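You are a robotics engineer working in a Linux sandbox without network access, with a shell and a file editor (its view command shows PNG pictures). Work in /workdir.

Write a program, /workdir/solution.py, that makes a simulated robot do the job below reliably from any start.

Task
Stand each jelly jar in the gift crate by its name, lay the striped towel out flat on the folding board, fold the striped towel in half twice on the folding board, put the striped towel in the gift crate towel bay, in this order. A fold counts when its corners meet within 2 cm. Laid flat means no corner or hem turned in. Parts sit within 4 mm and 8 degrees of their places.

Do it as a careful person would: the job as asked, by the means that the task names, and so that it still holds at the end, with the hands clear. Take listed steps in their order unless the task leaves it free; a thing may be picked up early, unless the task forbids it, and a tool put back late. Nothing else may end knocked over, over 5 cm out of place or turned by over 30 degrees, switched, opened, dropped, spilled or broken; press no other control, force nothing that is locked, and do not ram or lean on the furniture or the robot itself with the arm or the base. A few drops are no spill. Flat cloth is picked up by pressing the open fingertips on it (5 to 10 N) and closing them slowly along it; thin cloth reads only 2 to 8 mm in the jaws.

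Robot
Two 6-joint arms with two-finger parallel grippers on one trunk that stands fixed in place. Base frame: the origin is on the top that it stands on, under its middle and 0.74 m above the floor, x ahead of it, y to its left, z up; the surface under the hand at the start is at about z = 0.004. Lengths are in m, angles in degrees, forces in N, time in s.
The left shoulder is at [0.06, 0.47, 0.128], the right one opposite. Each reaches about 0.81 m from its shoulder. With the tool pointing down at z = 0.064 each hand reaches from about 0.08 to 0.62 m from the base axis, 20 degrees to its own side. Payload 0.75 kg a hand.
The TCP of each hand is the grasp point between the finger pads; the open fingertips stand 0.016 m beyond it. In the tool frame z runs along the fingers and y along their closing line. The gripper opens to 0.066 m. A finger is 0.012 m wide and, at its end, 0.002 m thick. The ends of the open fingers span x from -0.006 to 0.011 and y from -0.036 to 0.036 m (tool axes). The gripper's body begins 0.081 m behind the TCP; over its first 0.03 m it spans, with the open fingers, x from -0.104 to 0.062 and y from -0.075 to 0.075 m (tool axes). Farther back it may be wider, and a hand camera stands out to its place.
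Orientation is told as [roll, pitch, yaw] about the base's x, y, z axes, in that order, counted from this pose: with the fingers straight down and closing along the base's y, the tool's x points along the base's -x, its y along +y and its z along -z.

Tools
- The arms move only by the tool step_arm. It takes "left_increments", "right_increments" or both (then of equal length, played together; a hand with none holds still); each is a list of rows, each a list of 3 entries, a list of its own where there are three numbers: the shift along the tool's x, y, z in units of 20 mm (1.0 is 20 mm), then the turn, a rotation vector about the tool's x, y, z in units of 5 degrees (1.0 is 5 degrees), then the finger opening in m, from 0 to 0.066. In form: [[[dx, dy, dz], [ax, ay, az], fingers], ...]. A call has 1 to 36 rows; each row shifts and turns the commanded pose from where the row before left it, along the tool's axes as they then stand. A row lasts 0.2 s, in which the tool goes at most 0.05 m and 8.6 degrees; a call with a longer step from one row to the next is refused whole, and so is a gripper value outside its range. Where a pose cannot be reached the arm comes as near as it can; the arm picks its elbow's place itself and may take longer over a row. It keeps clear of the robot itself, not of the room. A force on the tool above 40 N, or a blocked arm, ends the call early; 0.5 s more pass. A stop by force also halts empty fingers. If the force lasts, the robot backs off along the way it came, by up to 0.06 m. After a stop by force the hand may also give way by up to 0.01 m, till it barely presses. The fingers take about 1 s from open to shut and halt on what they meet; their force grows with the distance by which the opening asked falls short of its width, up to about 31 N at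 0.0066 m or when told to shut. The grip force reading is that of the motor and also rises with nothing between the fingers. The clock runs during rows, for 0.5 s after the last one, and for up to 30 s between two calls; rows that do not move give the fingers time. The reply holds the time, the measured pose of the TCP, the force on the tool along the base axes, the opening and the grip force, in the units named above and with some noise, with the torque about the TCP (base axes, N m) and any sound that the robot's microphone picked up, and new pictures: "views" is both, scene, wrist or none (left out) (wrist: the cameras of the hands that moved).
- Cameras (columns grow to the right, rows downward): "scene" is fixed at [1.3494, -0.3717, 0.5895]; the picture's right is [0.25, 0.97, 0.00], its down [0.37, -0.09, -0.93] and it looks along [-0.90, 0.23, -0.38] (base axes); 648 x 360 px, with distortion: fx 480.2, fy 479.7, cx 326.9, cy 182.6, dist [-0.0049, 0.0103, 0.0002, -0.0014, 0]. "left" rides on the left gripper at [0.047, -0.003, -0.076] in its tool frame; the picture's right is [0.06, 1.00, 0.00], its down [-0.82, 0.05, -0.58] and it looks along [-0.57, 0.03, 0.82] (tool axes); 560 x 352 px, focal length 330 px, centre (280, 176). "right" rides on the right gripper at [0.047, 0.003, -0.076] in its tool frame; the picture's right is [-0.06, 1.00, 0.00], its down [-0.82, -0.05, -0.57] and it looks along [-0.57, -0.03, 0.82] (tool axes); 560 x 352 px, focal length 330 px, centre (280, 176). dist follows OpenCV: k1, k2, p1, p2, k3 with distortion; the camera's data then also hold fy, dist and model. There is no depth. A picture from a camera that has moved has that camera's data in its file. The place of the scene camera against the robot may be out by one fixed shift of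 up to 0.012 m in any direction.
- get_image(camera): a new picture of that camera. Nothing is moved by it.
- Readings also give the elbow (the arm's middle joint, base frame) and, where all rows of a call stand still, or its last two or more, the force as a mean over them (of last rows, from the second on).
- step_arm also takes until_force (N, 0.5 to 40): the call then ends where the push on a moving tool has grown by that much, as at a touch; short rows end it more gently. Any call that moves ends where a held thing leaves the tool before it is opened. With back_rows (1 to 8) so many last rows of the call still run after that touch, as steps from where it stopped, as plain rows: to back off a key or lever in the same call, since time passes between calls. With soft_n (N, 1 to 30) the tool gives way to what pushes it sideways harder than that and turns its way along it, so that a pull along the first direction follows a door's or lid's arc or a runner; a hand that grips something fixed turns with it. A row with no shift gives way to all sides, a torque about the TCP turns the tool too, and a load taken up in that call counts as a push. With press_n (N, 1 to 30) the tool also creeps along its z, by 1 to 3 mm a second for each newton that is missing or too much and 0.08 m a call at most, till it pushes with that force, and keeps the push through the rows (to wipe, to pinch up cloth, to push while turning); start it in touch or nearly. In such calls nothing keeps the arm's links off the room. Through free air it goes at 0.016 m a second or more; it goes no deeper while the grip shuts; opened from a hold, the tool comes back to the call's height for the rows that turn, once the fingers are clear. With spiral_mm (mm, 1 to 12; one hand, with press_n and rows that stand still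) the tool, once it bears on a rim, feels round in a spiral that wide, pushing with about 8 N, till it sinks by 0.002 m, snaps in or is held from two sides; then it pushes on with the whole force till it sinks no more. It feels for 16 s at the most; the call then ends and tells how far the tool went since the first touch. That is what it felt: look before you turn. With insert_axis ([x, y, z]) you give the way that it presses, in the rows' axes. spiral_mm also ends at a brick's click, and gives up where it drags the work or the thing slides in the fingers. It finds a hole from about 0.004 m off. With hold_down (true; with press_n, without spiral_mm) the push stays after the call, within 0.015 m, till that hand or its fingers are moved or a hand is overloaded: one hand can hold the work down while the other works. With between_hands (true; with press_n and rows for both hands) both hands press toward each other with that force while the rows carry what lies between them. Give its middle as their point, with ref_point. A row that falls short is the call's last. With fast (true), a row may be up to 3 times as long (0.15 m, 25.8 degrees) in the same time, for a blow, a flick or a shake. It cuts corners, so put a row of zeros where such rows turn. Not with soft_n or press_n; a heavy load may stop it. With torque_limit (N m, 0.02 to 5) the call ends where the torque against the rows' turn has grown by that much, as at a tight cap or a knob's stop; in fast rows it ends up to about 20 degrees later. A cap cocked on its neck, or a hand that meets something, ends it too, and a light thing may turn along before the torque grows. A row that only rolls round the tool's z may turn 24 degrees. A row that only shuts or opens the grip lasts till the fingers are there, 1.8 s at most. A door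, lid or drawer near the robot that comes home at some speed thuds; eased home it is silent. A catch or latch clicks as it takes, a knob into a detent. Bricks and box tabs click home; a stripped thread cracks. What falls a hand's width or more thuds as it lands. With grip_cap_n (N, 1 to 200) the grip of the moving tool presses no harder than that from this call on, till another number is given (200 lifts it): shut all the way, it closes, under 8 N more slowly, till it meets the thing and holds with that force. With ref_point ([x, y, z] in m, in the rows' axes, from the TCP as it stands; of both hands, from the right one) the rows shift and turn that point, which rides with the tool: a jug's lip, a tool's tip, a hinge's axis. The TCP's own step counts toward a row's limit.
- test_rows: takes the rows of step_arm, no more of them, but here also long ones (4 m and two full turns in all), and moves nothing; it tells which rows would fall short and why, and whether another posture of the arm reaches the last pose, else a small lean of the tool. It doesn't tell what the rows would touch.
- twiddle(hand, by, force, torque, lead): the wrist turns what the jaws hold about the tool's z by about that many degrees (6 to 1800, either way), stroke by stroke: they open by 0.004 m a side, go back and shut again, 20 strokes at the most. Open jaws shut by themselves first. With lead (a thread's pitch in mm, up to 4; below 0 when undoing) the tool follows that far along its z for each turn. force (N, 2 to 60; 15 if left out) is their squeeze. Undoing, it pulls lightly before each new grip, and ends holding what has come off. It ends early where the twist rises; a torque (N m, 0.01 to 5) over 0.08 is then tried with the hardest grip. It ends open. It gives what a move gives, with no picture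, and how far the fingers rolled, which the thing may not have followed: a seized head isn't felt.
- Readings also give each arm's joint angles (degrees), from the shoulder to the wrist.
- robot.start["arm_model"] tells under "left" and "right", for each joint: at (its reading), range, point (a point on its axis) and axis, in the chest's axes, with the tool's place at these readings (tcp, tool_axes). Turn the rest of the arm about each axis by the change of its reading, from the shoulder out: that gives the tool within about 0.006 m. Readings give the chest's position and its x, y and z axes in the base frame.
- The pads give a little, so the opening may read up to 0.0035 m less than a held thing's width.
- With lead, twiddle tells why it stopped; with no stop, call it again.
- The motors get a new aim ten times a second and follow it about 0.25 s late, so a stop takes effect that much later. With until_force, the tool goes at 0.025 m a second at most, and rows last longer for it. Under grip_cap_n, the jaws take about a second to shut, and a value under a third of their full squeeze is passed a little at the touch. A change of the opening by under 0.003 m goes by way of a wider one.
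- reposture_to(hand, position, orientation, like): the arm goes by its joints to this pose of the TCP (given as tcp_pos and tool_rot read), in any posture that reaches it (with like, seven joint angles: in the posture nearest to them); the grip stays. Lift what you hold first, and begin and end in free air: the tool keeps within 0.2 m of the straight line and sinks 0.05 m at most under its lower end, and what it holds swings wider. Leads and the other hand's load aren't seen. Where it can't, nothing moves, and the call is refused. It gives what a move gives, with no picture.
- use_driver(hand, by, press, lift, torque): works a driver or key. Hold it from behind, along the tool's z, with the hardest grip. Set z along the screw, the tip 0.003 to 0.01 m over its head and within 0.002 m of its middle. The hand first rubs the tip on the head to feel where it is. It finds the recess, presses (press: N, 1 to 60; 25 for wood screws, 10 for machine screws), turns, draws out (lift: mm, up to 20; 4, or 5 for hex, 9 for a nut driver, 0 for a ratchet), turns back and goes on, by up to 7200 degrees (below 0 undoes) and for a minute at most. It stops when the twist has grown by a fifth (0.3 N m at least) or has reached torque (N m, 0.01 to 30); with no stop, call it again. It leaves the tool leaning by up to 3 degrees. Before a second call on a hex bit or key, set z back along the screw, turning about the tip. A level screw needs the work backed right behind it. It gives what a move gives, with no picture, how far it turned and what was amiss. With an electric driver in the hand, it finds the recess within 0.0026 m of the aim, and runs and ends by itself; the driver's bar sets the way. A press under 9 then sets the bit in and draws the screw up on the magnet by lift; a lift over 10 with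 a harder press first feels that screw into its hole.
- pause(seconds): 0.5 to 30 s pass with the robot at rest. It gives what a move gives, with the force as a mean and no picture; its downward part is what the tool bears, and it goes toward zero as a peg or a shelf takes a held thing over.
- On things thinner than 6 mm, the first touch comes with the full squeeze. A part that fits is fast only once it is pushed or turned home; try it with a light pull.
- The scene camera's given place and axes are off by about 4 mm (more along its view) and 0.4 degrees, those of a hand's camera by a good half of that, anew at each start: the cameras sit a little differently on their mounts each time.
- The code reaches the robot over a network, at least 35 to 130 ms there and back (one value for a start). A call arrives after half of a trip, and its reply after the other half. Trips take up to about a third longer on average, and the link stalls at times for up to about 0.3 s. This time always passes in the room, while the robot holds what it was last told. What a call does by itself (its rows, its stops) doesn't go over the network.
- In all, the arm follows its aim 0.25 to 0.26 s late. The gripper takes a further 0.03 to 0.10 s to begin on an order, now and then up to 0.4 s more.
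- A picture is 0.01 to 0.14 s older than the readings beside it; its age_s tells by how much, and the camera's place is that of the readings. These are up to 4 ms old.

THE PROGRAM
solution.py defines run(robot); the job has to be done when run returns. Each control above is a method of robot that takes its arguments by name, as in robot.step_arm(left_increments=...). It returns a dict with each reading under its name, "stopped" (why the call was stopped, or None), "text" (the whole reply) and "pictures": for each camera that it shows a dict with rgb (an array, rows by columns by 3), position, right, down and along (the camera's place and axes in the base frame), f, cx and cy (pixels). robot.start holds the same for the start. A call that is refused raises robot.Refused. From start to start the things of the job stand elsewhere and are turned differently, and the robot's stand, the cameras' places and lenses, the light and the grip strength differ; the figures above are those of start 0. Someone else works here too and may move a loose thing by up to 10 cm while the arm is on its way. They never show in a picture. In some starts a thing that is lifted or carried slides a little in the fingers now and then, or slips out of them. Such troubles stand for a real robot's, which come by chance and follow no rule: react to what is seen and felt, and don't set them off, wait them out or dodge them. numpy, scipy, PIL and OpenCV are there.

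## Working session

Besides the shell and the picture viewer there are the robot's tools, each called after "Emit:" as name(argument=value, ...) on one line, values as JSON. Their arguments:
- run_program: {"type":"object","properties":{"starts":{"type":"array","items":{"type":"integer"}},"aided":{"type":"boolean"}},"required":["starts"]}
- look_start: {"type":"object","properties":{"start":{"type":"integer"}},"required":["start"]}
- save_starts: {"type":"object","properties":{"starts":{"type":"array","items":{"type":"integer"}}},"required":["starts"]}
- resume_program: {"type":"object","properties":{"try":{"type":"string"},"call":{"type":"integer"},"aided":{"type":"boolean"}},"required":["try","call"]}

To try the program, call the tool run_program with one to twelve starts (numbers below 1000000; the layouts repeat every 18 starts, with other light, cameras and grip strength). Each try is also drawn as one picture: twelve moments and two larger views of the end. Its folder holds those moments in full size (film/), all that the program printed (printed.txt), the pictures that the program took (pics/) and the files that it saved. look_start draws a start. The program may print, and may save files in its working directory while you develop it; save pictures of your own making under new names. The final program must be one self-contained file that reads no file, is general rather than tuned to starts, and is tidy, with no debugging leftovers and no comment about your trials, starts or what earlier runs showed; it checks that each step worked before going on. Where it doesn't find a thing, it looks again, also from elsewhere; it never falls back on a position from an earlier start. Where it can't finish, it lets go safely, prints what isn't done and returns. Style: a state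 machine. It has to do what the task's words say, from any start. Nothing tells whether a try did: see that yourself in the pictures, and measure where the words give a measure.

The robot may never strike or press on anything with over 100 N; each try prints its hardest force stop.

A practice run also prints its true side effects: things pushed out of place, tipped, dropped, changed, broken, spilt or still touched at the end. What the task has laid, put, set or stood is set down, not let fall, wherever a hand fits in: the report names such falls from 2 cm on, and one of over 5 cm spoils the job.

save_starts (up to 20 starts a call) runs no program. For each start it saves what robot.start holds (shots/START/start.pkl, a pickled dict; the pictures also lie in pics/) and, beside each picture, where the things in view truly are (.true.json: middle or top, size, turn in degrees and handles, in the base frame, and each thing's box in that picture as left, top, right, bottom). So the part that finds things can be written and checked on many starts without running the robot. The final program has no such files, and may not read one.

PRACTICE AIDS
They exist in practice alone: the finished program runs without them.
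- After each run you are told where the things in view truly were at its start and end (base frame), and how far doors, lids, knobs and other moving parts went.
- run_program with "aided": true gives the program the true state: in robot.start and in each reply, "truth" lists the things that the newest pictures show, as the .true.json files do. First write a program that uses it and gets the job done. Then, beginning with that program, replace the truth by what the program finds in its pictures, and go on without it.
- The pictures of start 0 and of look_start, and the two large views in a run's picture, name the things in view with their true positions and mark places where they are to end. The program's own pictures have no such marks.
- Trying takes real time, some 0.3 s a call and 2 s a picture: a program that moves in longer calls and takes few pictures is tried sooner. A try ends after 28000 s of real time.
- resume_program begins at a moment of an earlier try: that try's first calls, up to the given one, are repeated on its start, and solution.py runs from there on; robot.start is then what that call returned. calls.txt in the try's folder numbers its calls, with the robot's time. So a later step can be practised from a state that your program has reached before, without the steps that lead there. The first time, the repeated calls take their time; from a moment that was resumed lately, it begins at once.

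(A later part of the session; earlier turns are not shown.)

```bash
cd /workdir; python3 --version; pip list 2>/dev/null; which gcc g++ cc clang; free -g; df -h /workdir | tail -1
python3 -c "
import json
for i in range(18):
    t=json.load(open(f'shots/{i}/pics/000_scene.true.json'))['things']
    for x in t:
        if 'towel'==x['name'][-5:]: print(i,x['own_corners'])
"
python3 -c "
import cv2, numpy as np, json
out=[]
for i in [1,2,4,7,8,9,11,12,13,14,15,17]:
    im=cv2.imread(f'shots/{i}/pics/000_scene.png')
    t=json.load(open(f'shots/{i}/pics/000_scene.true.json'))['things']
    b=[x for x in t if x['name']=='striped towel'][0]['box']
    cx,cy=(b[0]+b[2])//2,(b[1]+b[3])//2
    im=cv2.copyMakeBorder(im,100,100,100,100,cv2.BORDER_CONSTANT)
    c=im[cy+100-60:cy+100+60,cx+100-90:cx+100+90]
    out.append(cv2.resize(c,None,fx=2.5,fy=2.5,interpolation=cv2.INTER_CUBIC))
cv2.imwrite('tmp/towels.png',np.vstack([np.hstack(out[j*3:j*3+3]) for j in range(4)]))
"
```

```text
Python 3.13.15
               total        used        free      shared  buff/cache   available
Mem:               3           0           3           0           0           3
Swap:              0           0           0
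/dev/vda        252G  1.4G   80G   2% /
0 [[0.209, -0.391, 0.017], [0.257, -0.363, 0.001], [0.318, -0.275, 0.009], [0.277, -0.421, 0.001]]
1 [[0.314, -0.39, 0.015], [0.369, -0.368, 0.001], [0.492, -0.298, 0.001], [0.475, -0.414, 0.045]]
2 [[0.235, -0.59, 0.01], [0.293, -0.526, 0.001], [0.381, -0.439, 0.001], [0.393, -0.586, 0.041]]
3 [[0.224, -0.436, 0.021], [0.273, -0.385, 0.001], [0.388, -0.351, 0.001], [0.367, -0.468, 0.042]]
4 [[0.241, -0.507, 0.004], [0.3, -0.461, 0.001], [0.442, -0.417, 0.001], [0.325, -0.533, 0.007]]
5 [[0.215, -0.511, 0.003], [0.257, -0.456, 0.003], [0.384, -0.395, 0.007], [0.27, -0.48, 0.046]]
6 [[0.266, -0.511, 0.003], [0.271, -0.437, 0.011], [0.416, -0.343, 0.005], [0.338, -0.448, 0.035]]
7 [[0.287, -0.41, 0.011], [0.337, -0.403, 0.001], [0.423, -0.338, 0.009], [0.361, -0.43, 0.012]]
8 [[0.265, -0.479, 0.013], [0.282, -0.412, 0.006], [0.388, -0.308, 0.005], [0.32, -0.461, 0.047]]
9 [[0.288, -0.491, 0.005], [0.297, -0.42, 0.009], [0.428, -0.351, 0.001], [0.362, -0.478, 0.027]]
10 [[0.278, -0.529, 0.017], [0.306, -0.462, 0.001], [0.388, -0.368, 0.001], [0.352, -0.523, 0.032]]
11 [[0.317, -0.56, 0.001], [0.326, -0.5, 0.001], [0.388, -0.358, 0.004], [0.419, -0.487, 0.025]]
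12 [[0.297, -0.479, 0.011], [0.288, -0.414, 0.001], [0.342, -0.29, 0.001], [0.341, -0.42, 0.012]]
13 [[0.273, -0.545, 0.001], [0.286, -0.478, 0.009], [0.435, -0.397, 0.001], [0.359, -0.513, 0.022]]
14 [[0.275, -0.493, 0.028], [0.326, -0.466, 0.001], [0.459, -0.406, 0.001], [0.387, -0.522, 0.019]]
15 [[0.25, -0.527, 0.021], [0.27, -0.45, 0.001], [0.37, -0.381, 0.001], [0.334, -0.473, 0.034]]
16 [[0.222, -0.465, 0.012], [0.274, -0.431, 0.001], [0.376, -0.351, 0.001], [0.318, -0.467, 0.03]]
17 [[0.236, -0.493, 0.004], [0.265, -0.468, 0.001], [0.371, -0.397, 0.006], [0.338, -0.509, 0.033]]which: no gcc in (/usr/local/sbin:/usr/local/bin:/usr/sbin:/usr/bin:/sbin:/bin)
which: no g++ in (/usr/local/sbin:/usr/local/bin:/usr/sbin:/usr/bin:/sbin:/bin)
which: no cc in (/usr/local/sbin:/usr/local/bin:/usr/sbin:/usr/bin:/sbin:/bin)
which: no clang in (/usr/local/sbin:/usr/local/bin:/usr/sbin:/usr/bin:/sbin:/bin)
```

View /workdir/tmp/towels.png

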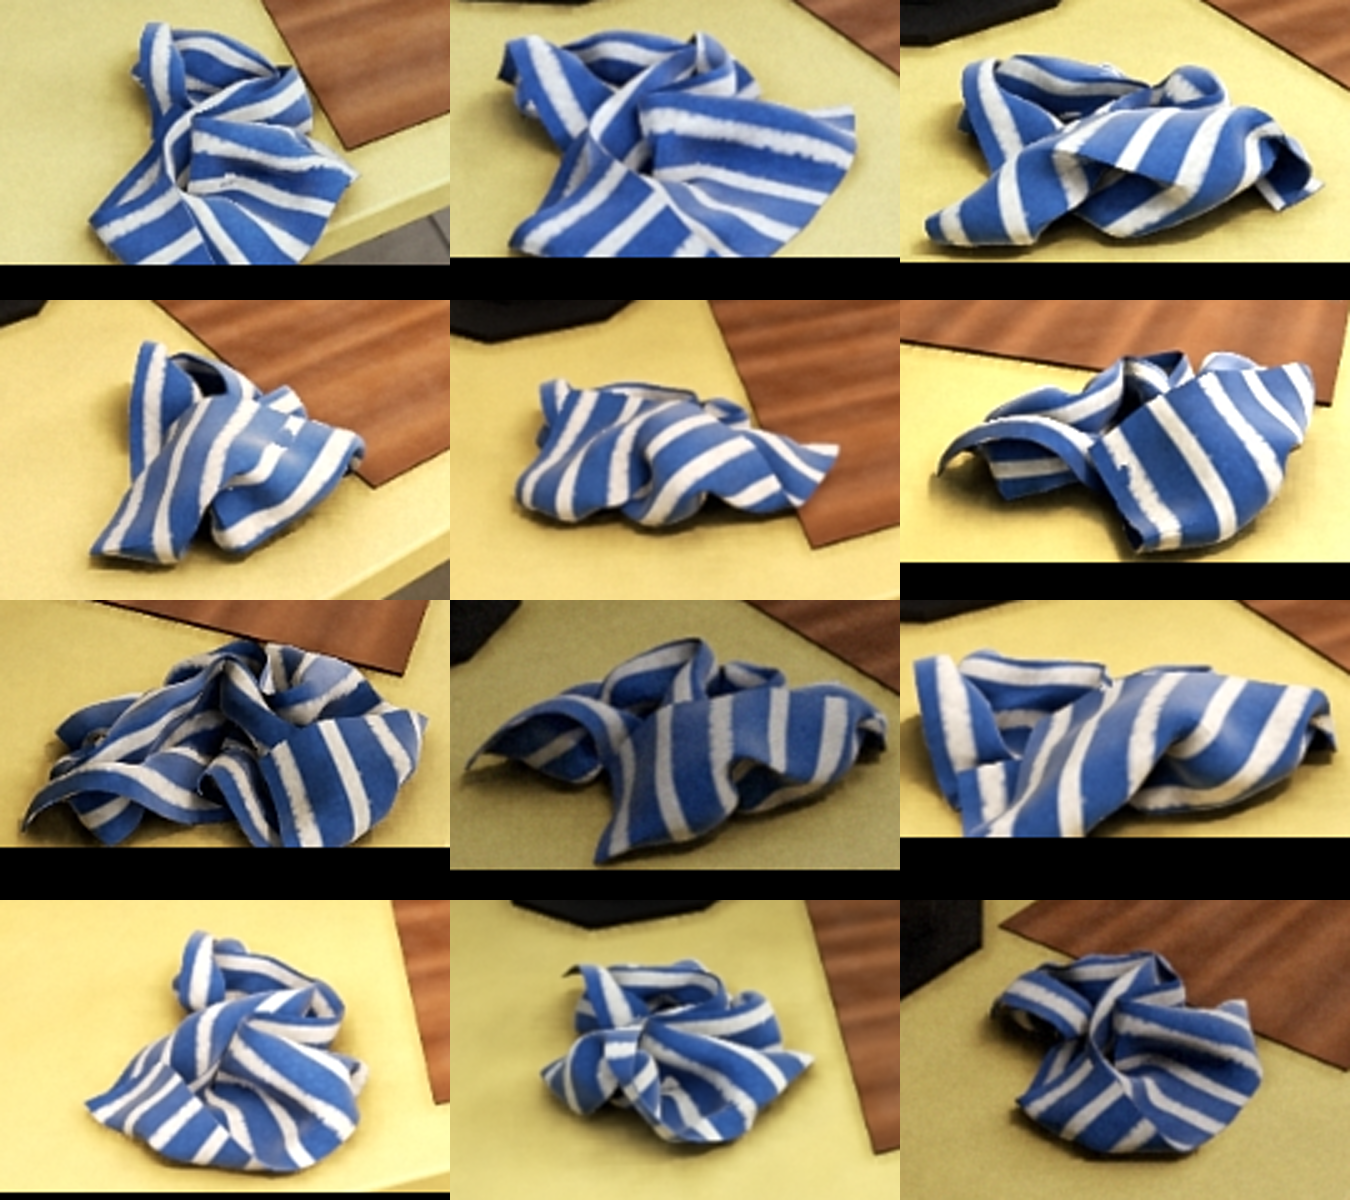

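```bash
mkdir -p /workdir/dev && cd /workdir && cat > solution.py <<'EOF'
import numpy as np, pickle, time, os, sys
from scipy.spatial.transform import Rotation as Rot
R0=np.diag([-1.,1.,-1.])
def rpy(r): return Rot.from_euler('xyz',r,degrees=True).as_matrix()@R0
LOG=[]
class A:
    def __init__(s,robot):
        s.robot=robot; s.last=robot.start
        s.cmd={h:(np.array(s.last[h+'_tcp_pos']),rpy(s.last[h+'_tool_rot'])) for h in('left','right')}
    def move(s,h,p,r,g=0.066,views='none',step=0.03,hold=0,**kw):
        p0,Ra=s.cmd[h]; Rb=rpy(r); p=np.array(p,float)
        rv=Rot.from_matrix(Ra.T@Rb).as_rotvec()
        n=int(max(1,np.ceil(np.linalg.norm(p-p0)/step),np.ceil(np.degrees(np.linalg.norm(rv))/7)))
        rows=[];R=Ra
        for i in range(n):
            rows.append([(R.T@(p-p0)/n/0.02).tolist(),(np.degrees(rv)/n/5).tolist(),g])
            R=R@Rot.from_rotvec(rv/n).as_matrix()
        rows+=[[[0,0,0],[0,0,0],g]]*hold
        t=time.time()
        r_=s.robot.step_arm(**{h+'_increments':rows},views=views,**kw)
        s.cmd[h]=(p,Rb); s.last=r_
        print(h,p,r,'->',r_[h+'_tcp_pos'],r_[h+'_tool_rot'],r_[h+'_ft_force'],r_[h+'_joint angles'],r_['stopped'],r_['time'],round(time.time()-t,2))
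        LOG.append(r_)
        return r_
def run(robot):
    print(os.getcwd(), sys.version)
    a=A(robot)
    T={t['name']:t for t in robot.start['truth']}
    c=np.array(T['striped towel']['centre'])
    r=a.move('right',[c[0]-0.05,c[1],0.25],[0,30,0],views='wrist',hold=1)
    print(r['text'])
    for i in range(3): a.move('right',[c[0]-0.05,c[1],0.25],[0,30,0])
    a.move('right',[c[0]-0.03,c[1],0.15],[0,30,0],views='wrist',hold=1)
    a.move('right',[0.25,-0.1,0.3],[0,35,0],views='wrist',hold=1)
    a.move('left',[0.28,0.29,0.25],[0,35,0],views='wrist',hold=1)
    a.move('left',[0.12,0.27,0.25],[0,10,-90],views='both',hold=1)
    t=time.time(); r=robot.get_image(camera='scene'); print(time.time()-t, r.keys(), r['text'])
    pickle.dump(LOG,open('log.pkl','wb'))
EOF
```

```text
(no output)
```

Emit:
run_program(starts=[0], aided=true)

```text
start 0: the program ran to its end; ended at 15 s after 9 calls; force stops 0; side effects: none; picture: runs/003_start0/film.png
truly, at the start (base frame, m): cherry jelly jar middle [0.158, 0.366, 0.032], turned 126.0 degrees; peach jelly jar middle [0.076, 0.221, 0.032], turned 45.0 degrees; grape jelly jar middle [0.002, 0.319, 0.032], turned 115.0 degrees; mint jelly jar middle [0.161, 0.205, 0.032], turned 68.0 degrees; striped towel middle [0.313, -0.366, 0.02], its own corners [[0.209, -0.391, 0.017], [0.257, -0.363, 0.001], [0.318, -0.275, 0.009], [0.277, -0.421, 0.001]], 23% lying open; folding board top [0.31, -0.095, 0.004], turned 90.0 degrees; gift crate towel bay top [0.345, 0.242, 0.006], turned 90.0 degrees; gift crate middle [0.345, 0.29, 0.021], turned 90.0 degrees
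truly, at the end (base frame, m): cherry jelly jar middle [0.158, 0.366, 0.032], turned 126.0 degrees; peach jelly jar middle [0.076, 0.221, 0.032], turned 45.0 degrees; grape jelly jar middle [0.002, 0.319, 0.032], turned 115.0 degrees; mint jelly jar middle [0.161, 0.205, 0.032], turned 68.0 degrees; striped towel middle [0.313, -0.366, 0.02], its own corners [[0.209, -0.391, 0.017], [0.257, -0.363, 0.001], [0.318, -0.275, 0.009], [0.277, -0.421, 0.001]], 23% lying open; folding board top [0.31, -0.095, 0.004], turned 90.0 degrees; gift crate towel bay top [0.345, 0.242, 0.006], turned 90.0 degrees; gift crate middle [0.345, 0.29, 0.021], turned 90.0 degrees
/workdir/runs/003_start0 3.13.15 (main, Aug  5 2026, 12:25:43) [GCC 15.3.0]
right [ 0.263 -0.366  0.25 ] [0, 30, 0] -> [0.2655, -0.3654, 0.2498] [1.1, 29.6, 0.5] [9.6, 4.2, 2.7] [18.5, -7.3, 0.0, 99.1, 11.0, 115.9, 20.6] None 2.8 3.45
time: 2.8
left_tcp_pos: [0.3499, 0.2283, 0.2375]
left_tool_rot: [0.8, 1.0, -0.2]
left_ft_force: [-1.8, 0.7, -0.3]
left_torque: [-0.04, -0.09, 0.01]
left_grip_width: 0.066
left_gripper_force: 0.1
left_joint angles: [39.8, 4.4, 0.0, 82.8, 0.0, 94.1, 39.5]
left_elbow: [0.1229, 0.4171, 0.423]
right_tcp_pos: [0.2655, -0.3654, 0.2498]
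right_tool_rot: [1.1, 29.6, 0.5]
right_ft_force: [9.6, 4.2, 2.7]
right_torque: [0.05, -0.16, -0.11]
right_grip_width: 0.066
right_gripper_force: 0.1
right_joint angles: [18.5, -7.3, 0.0, 99.1, 11.0, 115.9, 20.6]
right_elbow: [0.08, -0.463, 0.4331]
right joints allow a turn about the tool's z of: [150.0, -190.0]
chest position: [0.0001, -0.0, 0.1281]
chest axes: [[1.0, 0.0, 0.0], [0.0, 1.0, 0.0], [0.0, 0.0, 1.0]]
right [ 0.263 -0.366  0.25 ] [0, 30, 0] -> [0.2651, -0.3656, 0.2499] [1.1, 29.7, 0.5] [6.5, 4.5, 1.8] [18.5, -7.3, 0.0, 99.2, 11.0, 115.9, 20.6] None 3.6 0.77
right [ 0.263 -0.366  0.25 ] [0, 30, 0] -> [0.265, -0.3656, 0.2499] [1.1, 29.7, 0.5] [6.0, 3.3, 3.0] [18.5, -7.3, 0.0, 99.2, 11.0, 116.0, 20.6] None 4.4 0.71
right [ 0.263 -0.366  0.25 ] [0, 30, 0] -> [0.265, -0.3657, 0.2499] [1.0, 29.8, 0.4] [6.6, 4.0, 3.1] [18.5, -7.3, 0.0, 99.2, 11.0, 116.0, 20.6] None 5.2 0.6
right [ 0.283 -0.366  0.15 ] [0, 30, 0] -> [0.2821, -0.3648, 0.1538] [1.3, 29.3, 0.7] [0.6, 1.6, 3.2] [17.7, -1.1, 0.0, 110.9, 9.5, 98.1, 16.3] None 6.8 2.68
right [ 0.25 -0.1   0.3 ] [0, 35, 0] -> [0.2503, -0.1102, 0.295] [0.3, 34.5, -0.2] [-11.2, -13.8, -10.1] [49.8, 25.4, 0.0, 47.9, 32.5, 125.6, 64.8] None 9.6 3.31
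left [0.28 0.29 0.25] [0, 35, 0] -> [0.2821, 0.2888, 0.2481] [0.1, 34.7, 0.1] [7.5, -5.3, 2.9] [28.4, 4.3, 0.0, 87.7, 17.9, 118.3, 32.6] None 11.4 2.48
left [0.12 0.27 0.25] [0, 10, -90] -> [0.121, 0.2685, 0.2497] [0.8, 10.0, -89.3] [2.1, -6.4, 3.9] [76.1, -21.8, 0.0, 108.4, -3.1, 103.0, -13.8] None 15.0 5.45
0.8112576007843018 dict_keys(['stopped', 'text', 'taken', 'truth', 'pictures']) taken
```

```bash
cd /workdir; ls -R runs/003_start0; cat runs/003_start0/calls.txt | cut -c1-200; python3 -c "
import cv2,glob,numpy as np
fs=sorted(glob.glob('runs/003_start0/pics/*.png'))
fs=[f for f in fs if 'scene' not in f and '000_' not in f]
print(fs)
ims=[cv2.imread(f) for f in fs]
while len(ims)%2: ims.append(ims[0]*0)
cv2.imwrite('tmp/m.png',np.vstack([np.hstack(ims[i:i+2]) for i in range(0,len(ims),2)]))
"
```

```text
runs/003_start0:
calls.txt
film
film.png
log.pkl
pics
printed.txt
solution.py

runs/003_start0/film:
00_0s.png
01_0s.png
02_5s.png
03_5s.png
04_11s.png
05_11s.png
06_15s.png
07_15s.png
08_15s.png
09_15s.png
10_15s.png
11_15s.png

runs/003_start0/pics:
000_left.json
000_left.png
000_right.json
000_right.png
000_scene.json
000_scene.png
001_right.json
001_right.png
006_right.json
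006_right.png
007_right.json
007_right.png
008_left.json
008_left.png
010_left.json
010_left.png
010_scene.json
010_scene.png
011_scene.json
011_scene.png
1 2.8 s step_arm
2 3.6 s step_arm
3 4.4 s step_arm
4 5.2 s step_arm
5 6.8 s step_arm
6 9.6 s step_arm
7 11.4 s step_arm
8 15.0 s step_arm
9 15.1 s get_image
['runs/003_start0/pics/001_right.png', 'runs/003_start0/pics/006_right.png', 'runs/003_start0/pics/007_right.png', 'runs/003_start0/pics/008_left.png', 'runs/003_start0/pics/010_left.png']
```

View /workdir/tmp/m.png

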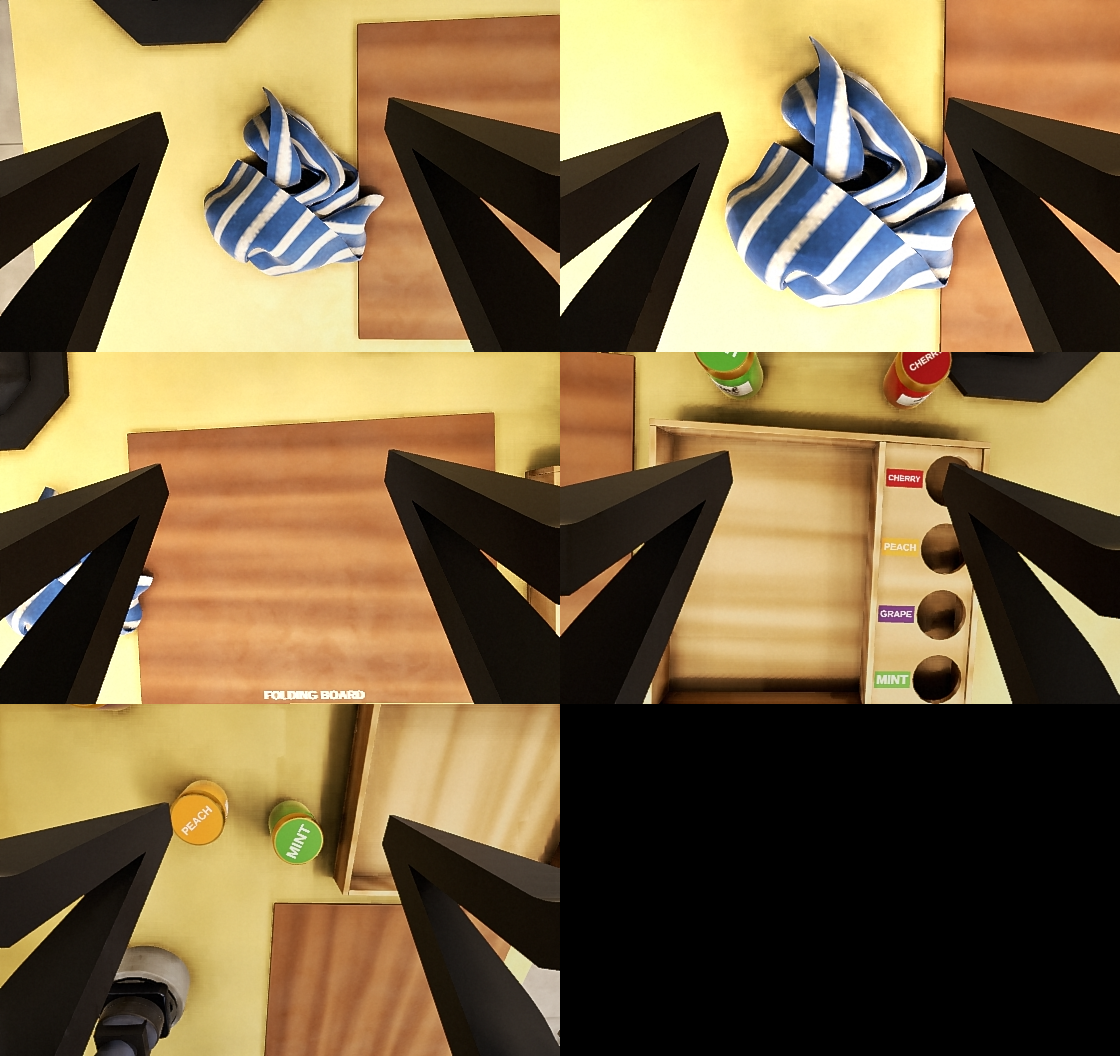

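```bash
cd /workdir && cat > dev/lib0.py <<'EOF'
import numpy as np, pickle, time, os, sys, cv2
from scipy.spatial.transform import Rotation as Rot
np.set_printoptions(precision=4,suppress=True,linewidth=160)
R0=np.diag([-1.,1.,-1.])
def rpy(r): return Rot.from_euler('xyz',r,degrees=True).as_matrix()@R0
def torpy(R): return Rot.from_matrix(R@R0).as_euler('xyz',degrees=True)
H=('left','right')
class A:
    def __init__(s,robot):
        s.robot=robot; s.last=robot.start; s.log=[robot.start]
        s.cmd={}; s.g={h:0.066 if s.last[h+'_grip_width']>0.02 else 0.0 for h in H}
        for h in H: s.sync(h)
    def pose(s,h): return np.array(s.last[h+'_tcp_pos']),rpy(s.last[h+'_tool_rot'])
    def sync(s,h): s.cmd[h]=s.pose(h)
    def rows(s,h,tg,n,g):
        p0,Ra=s.cmd[h]; p,Rb=tg
        rv=Rot.from_matrix(Ra.T@Rb).as_rotvec()
        rows=[];R=Ra
        for i in range(n):
            gi=g if np.isscalar(g) else g[0]+(g[1]-g[0])*(i+1)/n
            rows.append([(R.T@(p-p0)/n/0.02).tolist(),(np.degrees(rv)/n/5).tolist(),float(gi)])
            R=R@Rot.from_rotvec(rv/n).as_matrix()
        s.cmd[h]=(p,Rb)
        return rows
    def path(s,paths,views='none',step=0.03,hold=0,nmin=1,tag='',**kw):
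        """paths: {hand:[(p,r,g),...]}"""
        rows={h:[] for h in paths}
        for k in range(len(next(iter(paths.values())))):
            n=nmin; tg={}
            for h in paths:
                p,r,g=paths[h][k]
                p=s.cmd[h][0] if p is None else np.array(p,float)
                Rb=s.cmd[h][1] if r is None else (r if np.ndim(r)==2 else rpy(r))
                g=s.g[h] if g is None else g
                tg[h]=(p,Rb,g)
                a=np.degrees(Rot.from_matrix(s.cmd[h][1].T@Rb).magnitude())
                n=int(max(n,np.ceil(np.linalg.norm(p-s.cmd[h][0])/step-1e-6),np.ceil(a/8)))
            for h in paths:
                rows[h]+=s.rows(h,tg[h][:2],n,tg[h][2]); s.g[h]=rows[h][-1][2]
        for h in paths: rows[h]+=[[[0,0,0],[0,0,0],s.g[h]]]*hold
        N=len(rows[h]); t=time.time()
        for i in range(0,N,36):
            r=s.robot.step_arm(**{h+'_increments':rows[h][i:i+36] for h in paths},views=views if i+36>=N else 'none',**kw)
            s.last=r; r['tag']=tag; r['cmd']=dict(s.cmd); s.log.append(r)
            if r['stopped']: break
        for h in paths:
            print(tag,h,s.cmd[h][0],torpy(s.cmd[h][1]).round(1),'->',r[h+'_tcp_pos'],r[h+'_tool_rot'],'F',r[h+'_ft_force'],'g',r[h+'_grip_width'],r[h+'_gripper_force'],r['stopped'],r['time'],round(time.time()-t,1))
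            if r['stopped'] or 'press_n' in kw: s.sync(h)
        if views!='none': s.towel()
        return r
    def move(s,h,p=None,r=None,g=None,**kw): return s.path({h:[(p,r,g)]},**kw)
    def both(s,l,r,**kw): return s.path({'left':[l],'right':[r]},**kw)
    def pic(s,cam,tag=''):
        r=s.robot.get_image(camera=cam); d=dict(s.last); d.update(r); d['tag']=tag; s.last=d; s.log.append(d); s.towel(); return d
    def towel(s):
        for t in s.last.get('truth',[]):
            if t['name']=='striped towel':
                s.tw=t; print('    towel',t.get('own_corners'),t.get('lies_open'),t.get('top_z'),{k:v for k,v in t.items() if k not in('name','own_corners','lies_open','top_z','box','corners')}); return t
    def save(s): pickle.dump(s.log,open('log.pkl','wb'))
EOF
cat > dev/mont.py <<'EOF'
import cv2,glob,sys,numpy as np,os
def montage(ims,cols=2,out='/workdir/tmp/m.png',labels=None,scale=1.0):
    h=max(i.shape[0] for i in ims); w=max(i.shape[1] for i in ims)
    L=[]
    for k,i in enumerate(ims):
        c=np.zeros((h,w,3),np.uint8); c[:i.shape[0],:i.shape[1]]=i if i.ndim==3 else i[...,None]
        if scale!=1: c=cv2.resize(c,None,fx=scale,fy=scale,interpolation=cv2.INTER_AREA if scale<1 else cv2.INTER_CUBIC)
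        if labels: cv2.putText(c,labels[k],(3,13),0,0.45,(0,0,0),3); cv2.putText(c,labels[k],(3,13),0,0.45,(255,255,255),1)
        L.append(c)
    while len(L)%cols: L.append(L[0]*0)
    cv2.imwrite(out,np.vstack([np.hstack(L[i:i+cols]) for i in range(0,len(L),cols)]))
if __name__=='__main__':
    run=glob.glob('/workdir/runs/%s*'%sys.argv[1])[0]
    pat=sys.argv[2] if len(sys.argv)>2 else ''
    a=int(sys.argv[3]) if len(sys.argv)>3 else 1; b=int(sys.argv[4]) if len(sys.argv)>4 else 99999
    cols=int(sys.argv[5]) if len(sys.argv)>5 else 3; sc=float(sys.argv[6]) if len(sys.argv)>6 else 0.7
    fs=[f for f in sorted(glob.glob(run+'/pics/*.png')) if pat in os.path.basename(f) and a<=int(os.path.basename(f).split('_')[0])<=b]
    montage([cv2.imread(f) for f in fs],cols,labels=[os.path.basename(f)[:-4] for f in fs],scale=sc); print(len(fs))
EOF
cat > solution.py <<'EOF'
import sys; sys.path.insert(0,'/workdir/dev')
from lib0 import *
def run(robot):
    a=A(robot); a.towel()
    c=np.array(a.tw['own_corners'][2]); m=np.array(a.tw['centre'])
    d=(m-c)[:2]; d/=np.linalg.norm(d)
    yaw=np.degrees(np.arctan2(d[1],d[0])); yaw=(yaw+90)%180-90
    p=c[:2]+0.02*d
    a.move('right',[*p,0.08],[0,0,yaw],0.04,views='wrist')
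    a.move('right',[*p,0.03],None,0.04)
    a.move('right',[*p,0.0],None,0.04,until_force=5,step=0.005)
    print(a.last['text'])
    a.move('right',None,None,0.04,press_n=6,nmin=3,views='wrist')
    a.move('right',None,None,(0.04,0),press_n=6,nmin=8,hold=2,views='wrist')
    print(a.last['text'])
    a.move('right',[*p,0.1],None,0,views='both')
    a.move('right',[0.31,-0.15,0.25],None,0,views='both')
    a.move('right',[0.31,-0.15,0.42],[0,-60,50],0,views='both',hold=3)
    a.move('left',[0.28,0.15,0.27],[0,-50,-90],0.066,views='both',hold=3)
    a.move('right',[0.31,0.0,0.36],None,0,views='both')
    a.path({'right':[([0.31,-0.0,0.25],[0,-20,50],0),([0.31,-0.15,0.12],[0,0,50],0),([0.31,-0.3,0.03],[0,0,50],0)]},views='both')
    a.move('right',None,None,0.04,nmin=4)
    a.move('right',[0.25,-0.15,0.3],[0,25,0],0.066,views='both')
    a.save()
EOF
```

```text
(no output)
```

Emit:
run_program(starts=[0], aided=true)

```text
start 0: the program ran to its end; ended at 30 s after 13 calls; force stops 0; side effects: none; picture: runs/004_start0/film.png
truly, at the start (base frame, m): cherry jelly jar middle [0.158, 0.366, 0.032], turned 126.0 degrees; peach jelly jar middle [0.076, 0.221, 0.032], turned 45.0 degrees; grape jelly jar middle [0.002, 0.319, 0.032], turned 115.0 degrees; mint jelly jar middle [0.161, 0.205, 0.032], turned 68.0 degrees; striped towel middle [0.313, -0.366, 0.02], its own corners [[0.209, -0.391, 0.017], [0.257, -0.363, 0.001], [0.318, -0.275, 0.009], [0.277, -0.421, 0.001]], 23% lying open; folding board top [0.31, -0.095, 0.004], turned 90.0 degrees; gift crate towel bay top [0.345, 0.242, 0.006], turned 90.0 degrees; gift crate middle [0.345, 0.29, 0.021], turned 90.0 degrees
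truly, at the end (base frame, m): cherry jelly jar middle [0.158, 0.366, 0.032], turned 126.0 degrees; peach jelly jar middle [0.076, 0.221, 0.032], turned 45.0 degrees; grape jelly jar middle [0.002, 0.319, 0.032], turned 115.0 degrees; mint jelly jar middle [0.161, 0.205, 0.032], turned 68.0 degrees; striped towel middle [0.284, -0.182, 0.018], its own corners [[0.253, -0.269, 0.005], [0.325, -0.106, 0.01], [0.313, -0.336, 0.015], [0.295, -0.099, 0.037]], 26% lying open; folding board top [0.31, -0.095, 0.004], turned 90.0 degrees; gift crate towel bay top [0.345, 0.242, 0.006], turned 90.0 degrees; gift crate middle [0.345, 0.29, 0.021], turned 90.0 degrees
0.07, 0.07]
right_grip_width: 0.002
right_gripper_force: 30.7
right_joint angles: [34.4, 5.3, 0.0, 126.1, 0.2, 45.9, -52.7]
right_elbow: [0.1319, -0.4211, 0.4211]
right joints allow a turn about the tool's z of: [220.0, -120.0]
chest position: [0.0001, -0.0, 0.1281]
chest axes: [[1.0, 0.0, 0.0001], [0.0, 1.0, -0.0001], [-0.0001, 0.0001, 1.0]]
 right [ 0.3169 -0.295   0.1   ] [-2.  -1.8 86.9] -> [0.3107, -0.2987, 0.0859] [0.1, -0.1, 86.7] F [-0.6, -1.2, -5.7] g 0.002 30.7 None 10.6 5.0
    towel [[0.208, -0.402, 0.016], [0.252, -0.364, 0.001], [0.313, -0.279, 0.072], [0.28, -0.418, 0.001]] 0.19 0.087 {'centre': [0.305, -0.365, 0.027]}
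 right [ 0.31 -0.15  0.25] [-2.  -1.8 86.9] -> [0.3073, -0.1514, 0.2387] [-0.6, -0.4, 86.9] F [-6.3, -9.9, -6.7] g 0.002 30.4 None 12.6 6.9
    towel [[0.275, -0.391, 0.003], [0.243, -0.307, 0.001], [0.313, -0.129, 0.224], [0.37, -0.19, 0.034]] 0.22 0.235 {'centre': [0.301, -0.242, 0.075]}
 right [ 0.31 -0.15  0.42] [  0. -60.  50.] -> [0.3129, -0.1454, 0.4073] [0.4, -57.8, 49.6] F [6.9, 4.7, 6.2] g 0.002 31.5 None 15.6 8.4
    towel [[0.256, -0.209, 0.005], [0.354, -0.159, 0.087], [0.331, -0.123, 0.415], [0.37, -0.078, 0.165]] 0.14 0.415 {'centre': [0.314, -0.146, 0.187]}
 left [0.28 0.15 0.27] [ -0. -50. -90.] -> [0.2797, 0.1494, 0.2723] [0.6, -50.0, -90.4] F [2.1, -2.9, 3.8] g 0.066 0.0 None 19.4 10.0
    towel [[0.256, -0.209, 0.005], [0.358, -0.15, 0.087], [0.33, -0.123, 0.415], [0.367, -0.078, 0.165]] 0.14 0.415 {'centre': [0.313, -0.145, 0.187]}
 right [0.31 0.   0.36] [  0. -60.  50.] -> [0.3105, -0.0003, 0.3433] [-0.4, -57.6, 50.1] F [-2.6, -11.8, -5.2] g 0.002 30.3 None 21.4 7.0
    towel [[0.28, -0.185, 0.005], [0.317, -0.009, 0.018], [0.327, 0.022, 0.351], [0.356, 0.05, 0.099]] 0.2 0.351 {'centre': [0.301, -0.028, 0.129]}
 right [ 0.31 -0.3   0.03] [ 0.  0. 50.] -> [0.3056, -0.2954, 0.0241] [0.5, 1.4, 49.9] F [8.0, 6.9, -0.3] g 0.002 31.5 None 25.7 15.0
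    towel [[0.258, -0.271, 0.005], [0.323, -0.106, 0.013], [0.322, -0.28, 0.01], [0.293, -0.103, 0.041]] 0.25 0.045 {'centre': [0.287, -0.184, 0.019]}
 right [ 0.31 -0.3   0.03] [ 0.  0. 50.] -> [0.3049, -0.2974, 0.0241] [0.5, 1.5, 50.0] F [2.1, 3.4, -1.4] g 0.0398 0.0 None 27.5 4.7
 right [ 0.25 -0.15  0.3 ] [ 0. 25.  0.] -> [0.2526, -0.1504, 0.291] [-1.5, 26.0, -0.5] F [-8.4, -11.3, -8.5] g 0.066 0.1 None 30.4 6.1
    towel [[0.253, -0.269, 0.005], [0.325, -0.106, 0.01], [0.313, -0.336, 0.015], [0.295, -0.099, 0.037]] 0.26 0.041 {'centre': [0.284, -0.182, 0.018]}
```

```bash
cd /workdir; grep -E '^ (right|left)|towel' runs/004_start0/printed.txt | head -12; python3 dev/mont.py 004 '' 1 999 3 0.7
```

```text
    towel [[0.209, -0.391, 0.017], [0.257, -0.363, 0.001], [0.318, -0.275, 0.009], [0.277, -0.421, 0.001]] 0.23 0.052 {'centre': [0.313, -0.366, 0.02]}
 right [ 0.3169 -0.295   0.08  ] [ 0.   0.  86.9] -> [0.3177, -0.2907, 0.0796] [0.2, -0.2, 86.6] F [8.4, 6.5, -1.3] g 0.0401 0.1 None 2.8 3.3
    towel [[0.209, -0.391, 0.017], [0.257, -0.363, 0.001], [0.318, -0.275, 0.009], [0.277, -0.421, 0.001]] 0.23 0.052 {'centre': [0.313, -0.366, 0.02]}
 right [ 0.3169 -0.295   0.03  ] [ 0.   0.  86.9] -> [0.318, -0.2903, 0.0345] [-0.6, -0.9, 86.8] F [0.0, 2.8, 4.7] g 0.0401 0.0 None 3.8 1.4
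 right [ 0.3169 -0.295   0.    ] [ 0.   0.  86.9] -> [0.3192, -0.2898, 0.023] [-0.9, -1.1, 86.8] F [-0.2, -2.0, 0.5] g 0.0401 0.5 stopped in row 5 (right hand): the force on the tool changed by as much as was asked; the commanded pose now lies on the row's line, as far along as the tool got 5.4 5.2
 right [ 0.3192 -0.2898  0.023 ] [-0.9 -1.1 86.8] -> [0.3213, -0.2883, 0.0224] [-1.4, -1.4, 86.8] F [-2.9, -3.0, 12.2] g 0.0398 0.0 None 6.6 5.7
    towel [[0.21, -0.393, 0.017], [0.257, -0.363, 0.001], [0.339, -0.269, 0.012], [0.278, -0.418, 0.001]] 0.23 0.051 {'centre': [0.314, -0.365, 0.019]}
 right [ 0.3213 -0.2883  0.0224] [-1.4 -1.4 86.8] -> [0.3248, -0.2882, 0.0231] [-2.0, -1.8, 86.9] F [-0.9, -2.8, 9.6] g 0.002 30.7 None 9.4 10.2
    towel [[0.21, -0.397, 0.016], [0.256, -0.363, 0.001], [0.327, -0.268, 0.011], [0.277, -0.421, 0.001]] 0.22 0.052 {'centre': [0.311, -0.364, 0.019]}
 right [ 0.3169 -0.295   0.1   ] [-2.  -1.8 86.9] -> [0.3107, -0.2987, 0.0859] [0.1, -0.1, 86.7] F [-0.6, -1.2, -5.7] g 0.002 30.7 None 10.6 5.0
    towel [[0.208, -0.402, 0.016], [0.252, -0.364, 0.001], [0.313, -0.279, 0.072], [0.28, -0.418, 0.001]] 0.19 0.087 {'centre': [0.305, -0.365, 0.027]}
 right [ 0.31 -0.15  0.25] [-2.  -1.8 86.9] -> [0.3073, -0.1514, 0.2387] [-0.6, -0.4, 86.9] F [-6.3, -9.9, -6.7] g 0.002 30.4 None 12.6 6.9
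17
```

View /workdir/tmp/m.png

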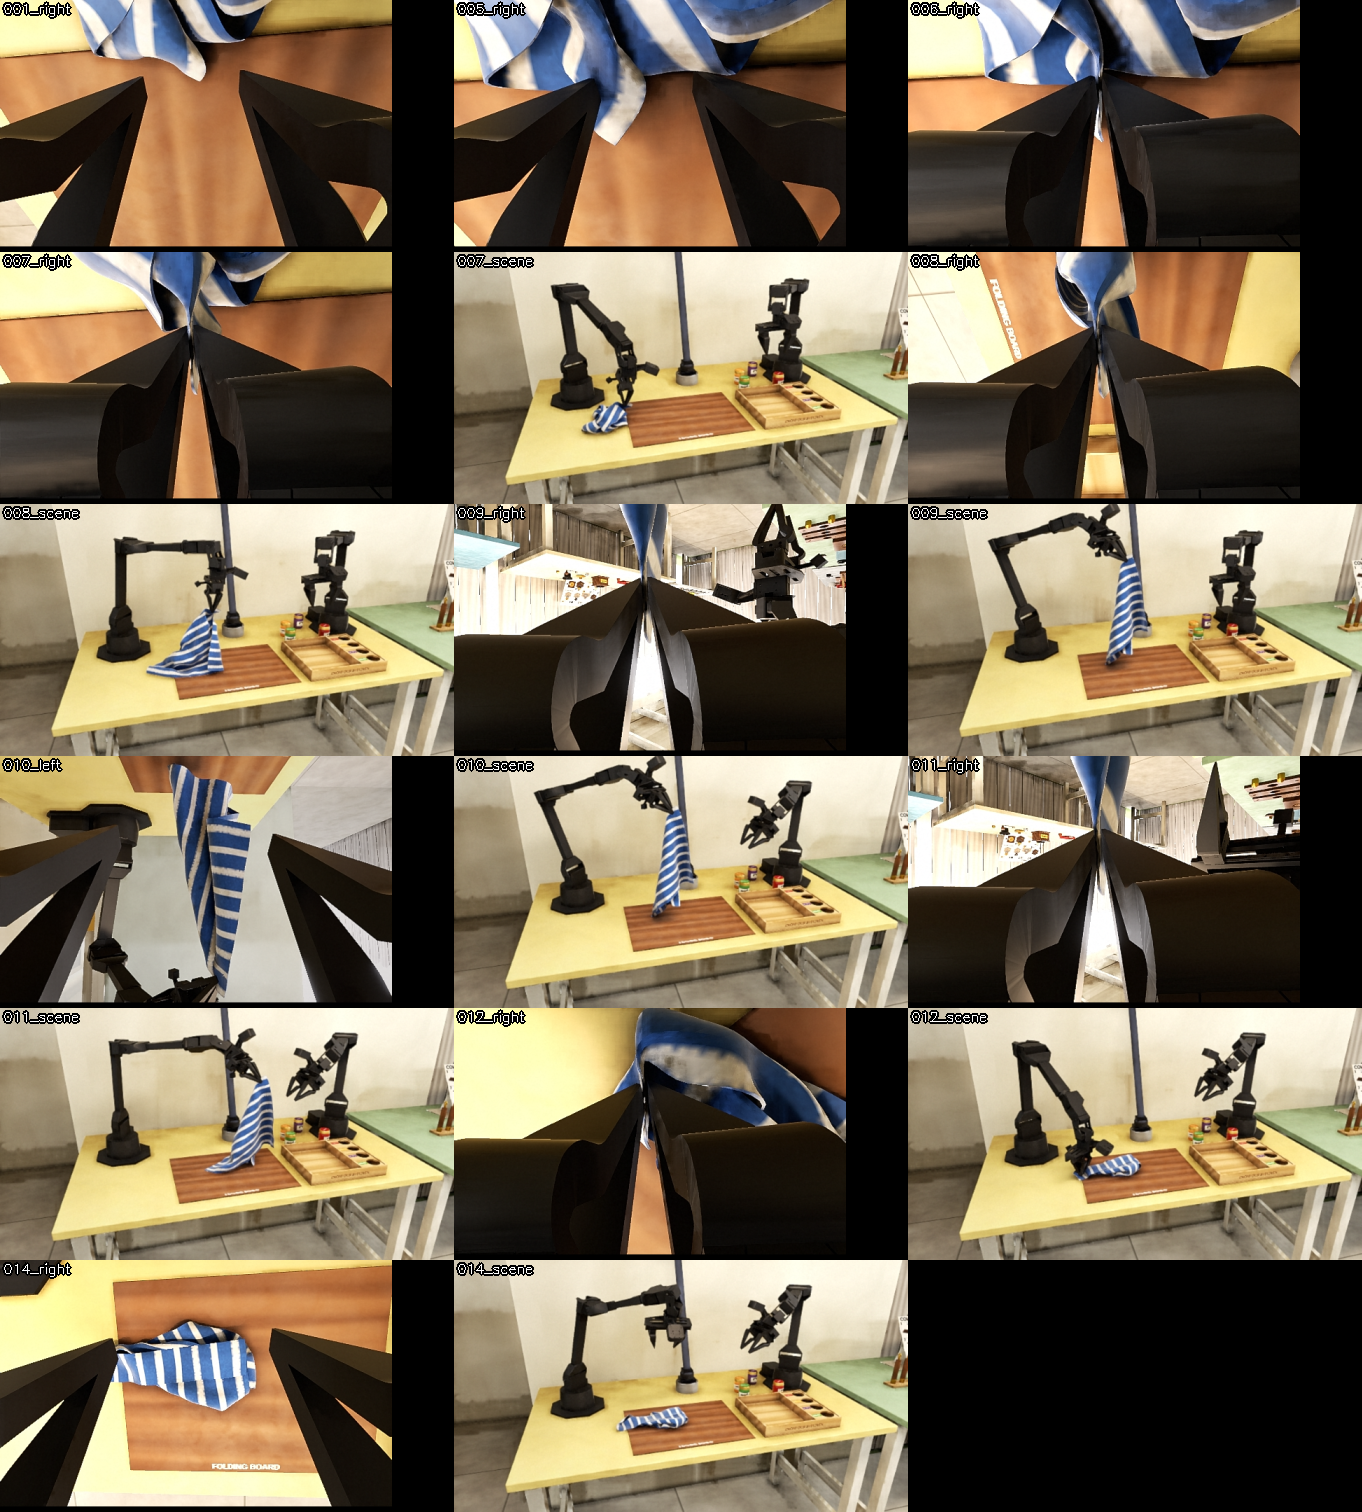

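```bash
cd /workdir && cat > dev/kin0.py <<'EOF'
import numpy as np
from scipy.spatial.transform import Rotation as Rot
SIGN={'left':np.array([-1,1,1,-1,1,-1.]),'right':np.ones(6)}
SH={'left':np.array([0.06,0.47,0.128]),'right':np.array([0.06,-0.47,0.128])}
def rz(a): c,s=np.cos(a),np.sin(a); return np.array([[c,-s,0],[s,c,0],[0,0,1]])
def ry(a): c,s=np.cos(a),np.sin(a); return np.array([[c,0,s],[0,1,0],[-s,0,c]])
def rx(a): c,s=np.cos(a),np.sin(a); return np.array([[1,0,0],[0,c,-s],[0,s,c]])
E=np.array([[0,0,1.],[0,1,0],[-1,0,0]])
def chain(h,q):
    q=np.radians(q)*SIGN[h]
    P=[];A=[]
    R=rz(q[0]); p=SH[h]; P+=[p,p]; A+=[np.array([0,0,1.]),R[:,1]]
    R=R@ry(q[1]); p=p+R@[0.06,0,0.3]; P.append(p); A.append(R[:,1])
    R=R@ry(q[2]); P.append(p+R@[0.2,0,0]); A.append(R[:,0])
    R=R@rx(q[3]); p=p+R@[0.3,0,0]; P.append(p); A.append(R[:,1])
    R=R@ry(q[4]); P.append(p); A.append(R[:,0])
    R=R@rx(q[5]); p=p+R@[0.1997,0,0]
    return np.array(P),np.array(A)*SIGN[h][:,None],p,R@E
def fk(h,q): return chain(h,q)[2:]
def ik(h,p,R):
    w=np.array(p)-0.1997*R[:,2]-SH[h]
    az=np.arctan2(w[1],w[0]); r=np.hypot(w[0],w[1]); d=np.hypot(r,w[2]); L=np.hypot(0.06,0.3)
    if d>L+0.3-0.002: return None
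    up=np.arctan2(w[2],r)+np.arccos((L*L+d*d-0.09)/(2*L*d))
    q1=np.pi/2-up-np.arctan2(0.06,0.3)
    e=np.array([r-L*np.cos(up),w[2]-L*np.sin(up)]); q2=-np.arctan2(e[1],e[0])-q1
    M=(rz(az)@ry(q1+q2)).T@R@E.T
    q4=np.arccos(np.clip(M[0,0],-1,1)); q3=np.arctan2(M[1,0],-M[2,0]); q5=np.arctan2(M[0,1],M[0,2])
    return np.degrees([az,q1,q2,q3,q4,q5])*SIGN[h]
LIM=np.array([[-175,175],[-104,70],[-78,178],[-175,175],[-105,126],[-175,175]])
def ok(h,p,R,m=3):
    q=ik(h,p,R)
    return q is not None and (q>LIM[:,0]+m).all() and (q<LIM[:,1]-m).all() and q[2]>2+m
def q6(r,h): return np.delete(np.array(r[h+'_joint angles']),2)
EOF
cd dev; python3 -c "
from kin0 import *; from lib0 import *
L=pickle.load(open('../runs/004_start0/log.pkl','rb'))
for r in L[::2]:
  for h in H:
    p,R=fk(h,q6(r,h)); print(h,q6(r,h),(p-r[h+'_tcp_pos'])*1000,np.degrees(Rot.from_matrix(R.T@rpy(r[h+'_tool_rot'])).as_rotvec()).round(2),(ik(h,p,R)-q6(r,h)).round(2))
for r in L:
  for h in H:
    if h in r.get('pictures',{}):
      c=r['pictures'][h]; R=rpy(r[h+'_tool_rot']); print(h,R.T@(c['position']-r[h+'_tcp_pos']),R.T@c['right'],R.T@c['down'],R.T@c['along'])
"
cd ..; cat > solution.py <<'EOF'
import sys; sys.path.insert(0,'/workdir/dev')
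from lib0 import *
import kin0
def run(robot):
    a=A(robot); T={t['name']:t for t in robot.start['truth']}
    b=np.array(T['folding board']['top']); cr=np.array(T['gift crate']['centre'])
    rng=np.random.default_rng(int(robot.start['left_tcp_pos'][0]*1e4))
    print('t0',time.time())
    a.both(([0.3,0.40,0.3],[0,0,-30],0.066),([0.3,-0.40,0.3],[0,0,30],0.066))
    for h in H:
        n=0; sg=1 if h=='right' else -1
        while n<22:
            tgt=b+[rng.uniform(-.08,.08),rng.uniform(-.1,.1),0] if h=='right' else b+[rng.uniform(-.1,.08),rng.uniform(0.0,.33),0]
            R=rpy([rng.uniform(-20,20),rng.uniform(-25,35),sg*rng.uniform(-40,120)])
            al=R@np.array([-0.57,0,0.82]); d=rng.uniform(0.28,0.5)
            p=tgt-al*d-R@np.array([0.047,0,-0.076])
            if p[2]<0.13 or not kin0.ok(h,p,R,6): continue
            cam=p+R@np.array([0.047,0,-0.076]); w=p-0.2*R[:,2]
            if min(np.hypot(*cam[:2]),np.hypot(*w[:2]),np.hypot(*p[:2]))<0.17 or min(cam[0],w[0],p[0])<0.11 or np.hypot(*(w-kin0.SH[h])[:2])<0.2: continue
            if (sg*p[1]>0.15): continue
            a.move(h,p,R,views='wrist',hold=1,step=0.045); n+=1
        a.move(h,[0.3,-sg*0.40,0.3],[0,0,sg*30],step=0.045)
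    a.pic('scene')
    a.save()
    print('t1',time.time())
EOF
```

```text
left [39.8  4.4 82.8  0.  94.1 39.5] [-368.2838  306.9903 -110.0985] [ 57.33 -69.4   -0.06] [ 0.  0. -0.  0.  0.  0.]
right [53.2 22.8 60.8  0.  97.6 52.9] [-275.4947 -368.5153 -127.6402] [-71.74 -54.31   0.03] [0. 0. 0. 0. 0. 0.]
left [39.8  4.4 82.8  0.  94.1 39.5] [-368.3838  307.0903 -110.0985] [ 57.33 -69.4   -0.06] [ 0.  0. -0.  0.  0.  0.]
right [ 34.7   3.6 125.5   0.4  49.9 -52.3] [-513.5956 -355.3857  152.8391] [ 70.99 -55.36  -0.55] [-180.    -29.82  -48.38 -180.      0.      0.  ]
left [39.8  4.4 82.8  0.  94.1 39.5] [-368.3838  307.0903 -110.1985] [ 57.33 -69.4   -0.06] [ 0.  0. -0.  0.  0.  0.]
right [ 34.7   5.3 126.3   0.3  46.4 -52.4] [-517.6646 -358.2942  167.465 ] [ 71.01 -55.24  -0.27] [-180.    -33.22  -49.98 -180.      0.     -0.  ]
left [39.8  4.4 82.8  0.  94.1 39.5] [-368.4838  307.0903 -110.1985] [ 57.33 -69.4   -0.06] [ 0.  0. -0.  0.  0.  0.]
right [ 34.3  -3.5 122.5   0.1  61.  -52.6] [-501.6497 -342.1173   82.8173] [ 71.34 -54.84  -0.06] [-180.    -15.62  -42.38 -180.      0.      0.  ]
left [39.8  4.4 82.8  0.  94.1 39.5] [-368.4838  307.0903 -110.1985] [ 57.33 -69.4   -0.06] [ 0.  0. -0.  0.  0.  0.]
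right [ 53.5 -19.8  93.6  -3.8  48.5   4.5] [-285.2999 -385.0503 -433.5066] [ -3.14 -89.83   4.59] [-0. -0.  0. -0.  0. -0.]
left [ 37.5 -15.5 111.8  45.8  57.5 -69. ] [-438.8916  336.5715 -230.6306] [-46.13 -54.91  54.41] [-180.      8.38  -20.98 -180.      0.     -0.  ]
right [ 67.5   2.   83.2 -23.4  40.9  27.7] [-206.8913 -500.1132 -376.9803] [-14.49 -85.69  23.33] [-0. -0.  0. -0. -0.  0.]
left [ 37.4 -15.5 112.   45.8  57.5 -69.1] [-439.7054  336.5192 -229.1648] [-46.26 -54.9   54.35] [-180.      8.38  -21.38 -180.      0.      0.  ]
right [ 35.1   4.1 127.4   0.1  50.1 -15. ] [-504.4991 -354.7225  179.7315] [ 23.16 -86.99  -0.1 ] [-180.    -30.82  -52.18 -180.      0.     -0.  ]
left [ 0.0465 -0.0042 -0.0748] [0.0588 0.9983 0.0014] [-0.8148  0.0488 -0.5778] [-0.5769  0.0329  0.8162]
right [ 0.0479  0.0032 -0.0766] [-0.0611  0.9981  0.0004] [-0.8153 -0.0497 -0.5768] [-0.5758 -0.0356  0.8169]
right [ 0.0463  0.0037 -0.0766] [-0.0606  0.9981  0.0024] [-0.8174 -0.0483 -0.574 ] [-0.5729 -0.0368  0.8189]
right [ 0.0466  0.0039 -0.0767] [-0.0599  0.9982  0.003 ] [-0.8175 -0.0473 -0.5738] [-0.5727 -0.0367  0.819 ]
right [ 0.0464  0.0036 -0.0766] [-0.0609  0.9982  0.0028] [-0.8175 -0.0482 -0.5741] [-0.5728 -0.0373  0.8189]
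right [ 0.0467  0.0039 -0.0764] [-0.0598  0.9982  0.003 ] [-0.8171 -0.0473 -0.5746] [-0.5734 -0.0368  0.8185]
right [ 0.0465  0.004  -0.0768] [-0.06    0.9982  0.0023] [-0.8174 -0.0478 -0.5741] [-0.573  -0.0362  0.8187]
right [ 0.0462  0.0041 -0.0764] [-0.0576  0.9983  0.0014] [-0.8165 -0.0463 -0.5755] [-0.5744 -0.0343  0.8178]
left [ 0.0468 -0.0025 -0.074 ] [ 0.058   0.9983 -0.0011] [-0.8154  0.0467 -0.577 ] [-0.576   0.0345  0.8168]
right [ 0.0464  0.0041 -0.0766] [-0.0581  0.9983  0.0018] [-0.8163 -0.0464 -0.5758] [-0.5748 -0.035   0.8176]
right [ 0.0474  0.0038 -0.0765] [-0.0605  0.9982  0.0029] [-0.8164 -0.0478 -0.5755] [-0.5743 -0.0372  0.8178]
right [ 0.0482  0.0031 -0.0763] [-0.0619  0.9981 -0.0001] [-0.8152 -0.0506 -0.577 ] [-0.5758 -0.0355  0.8167]
```

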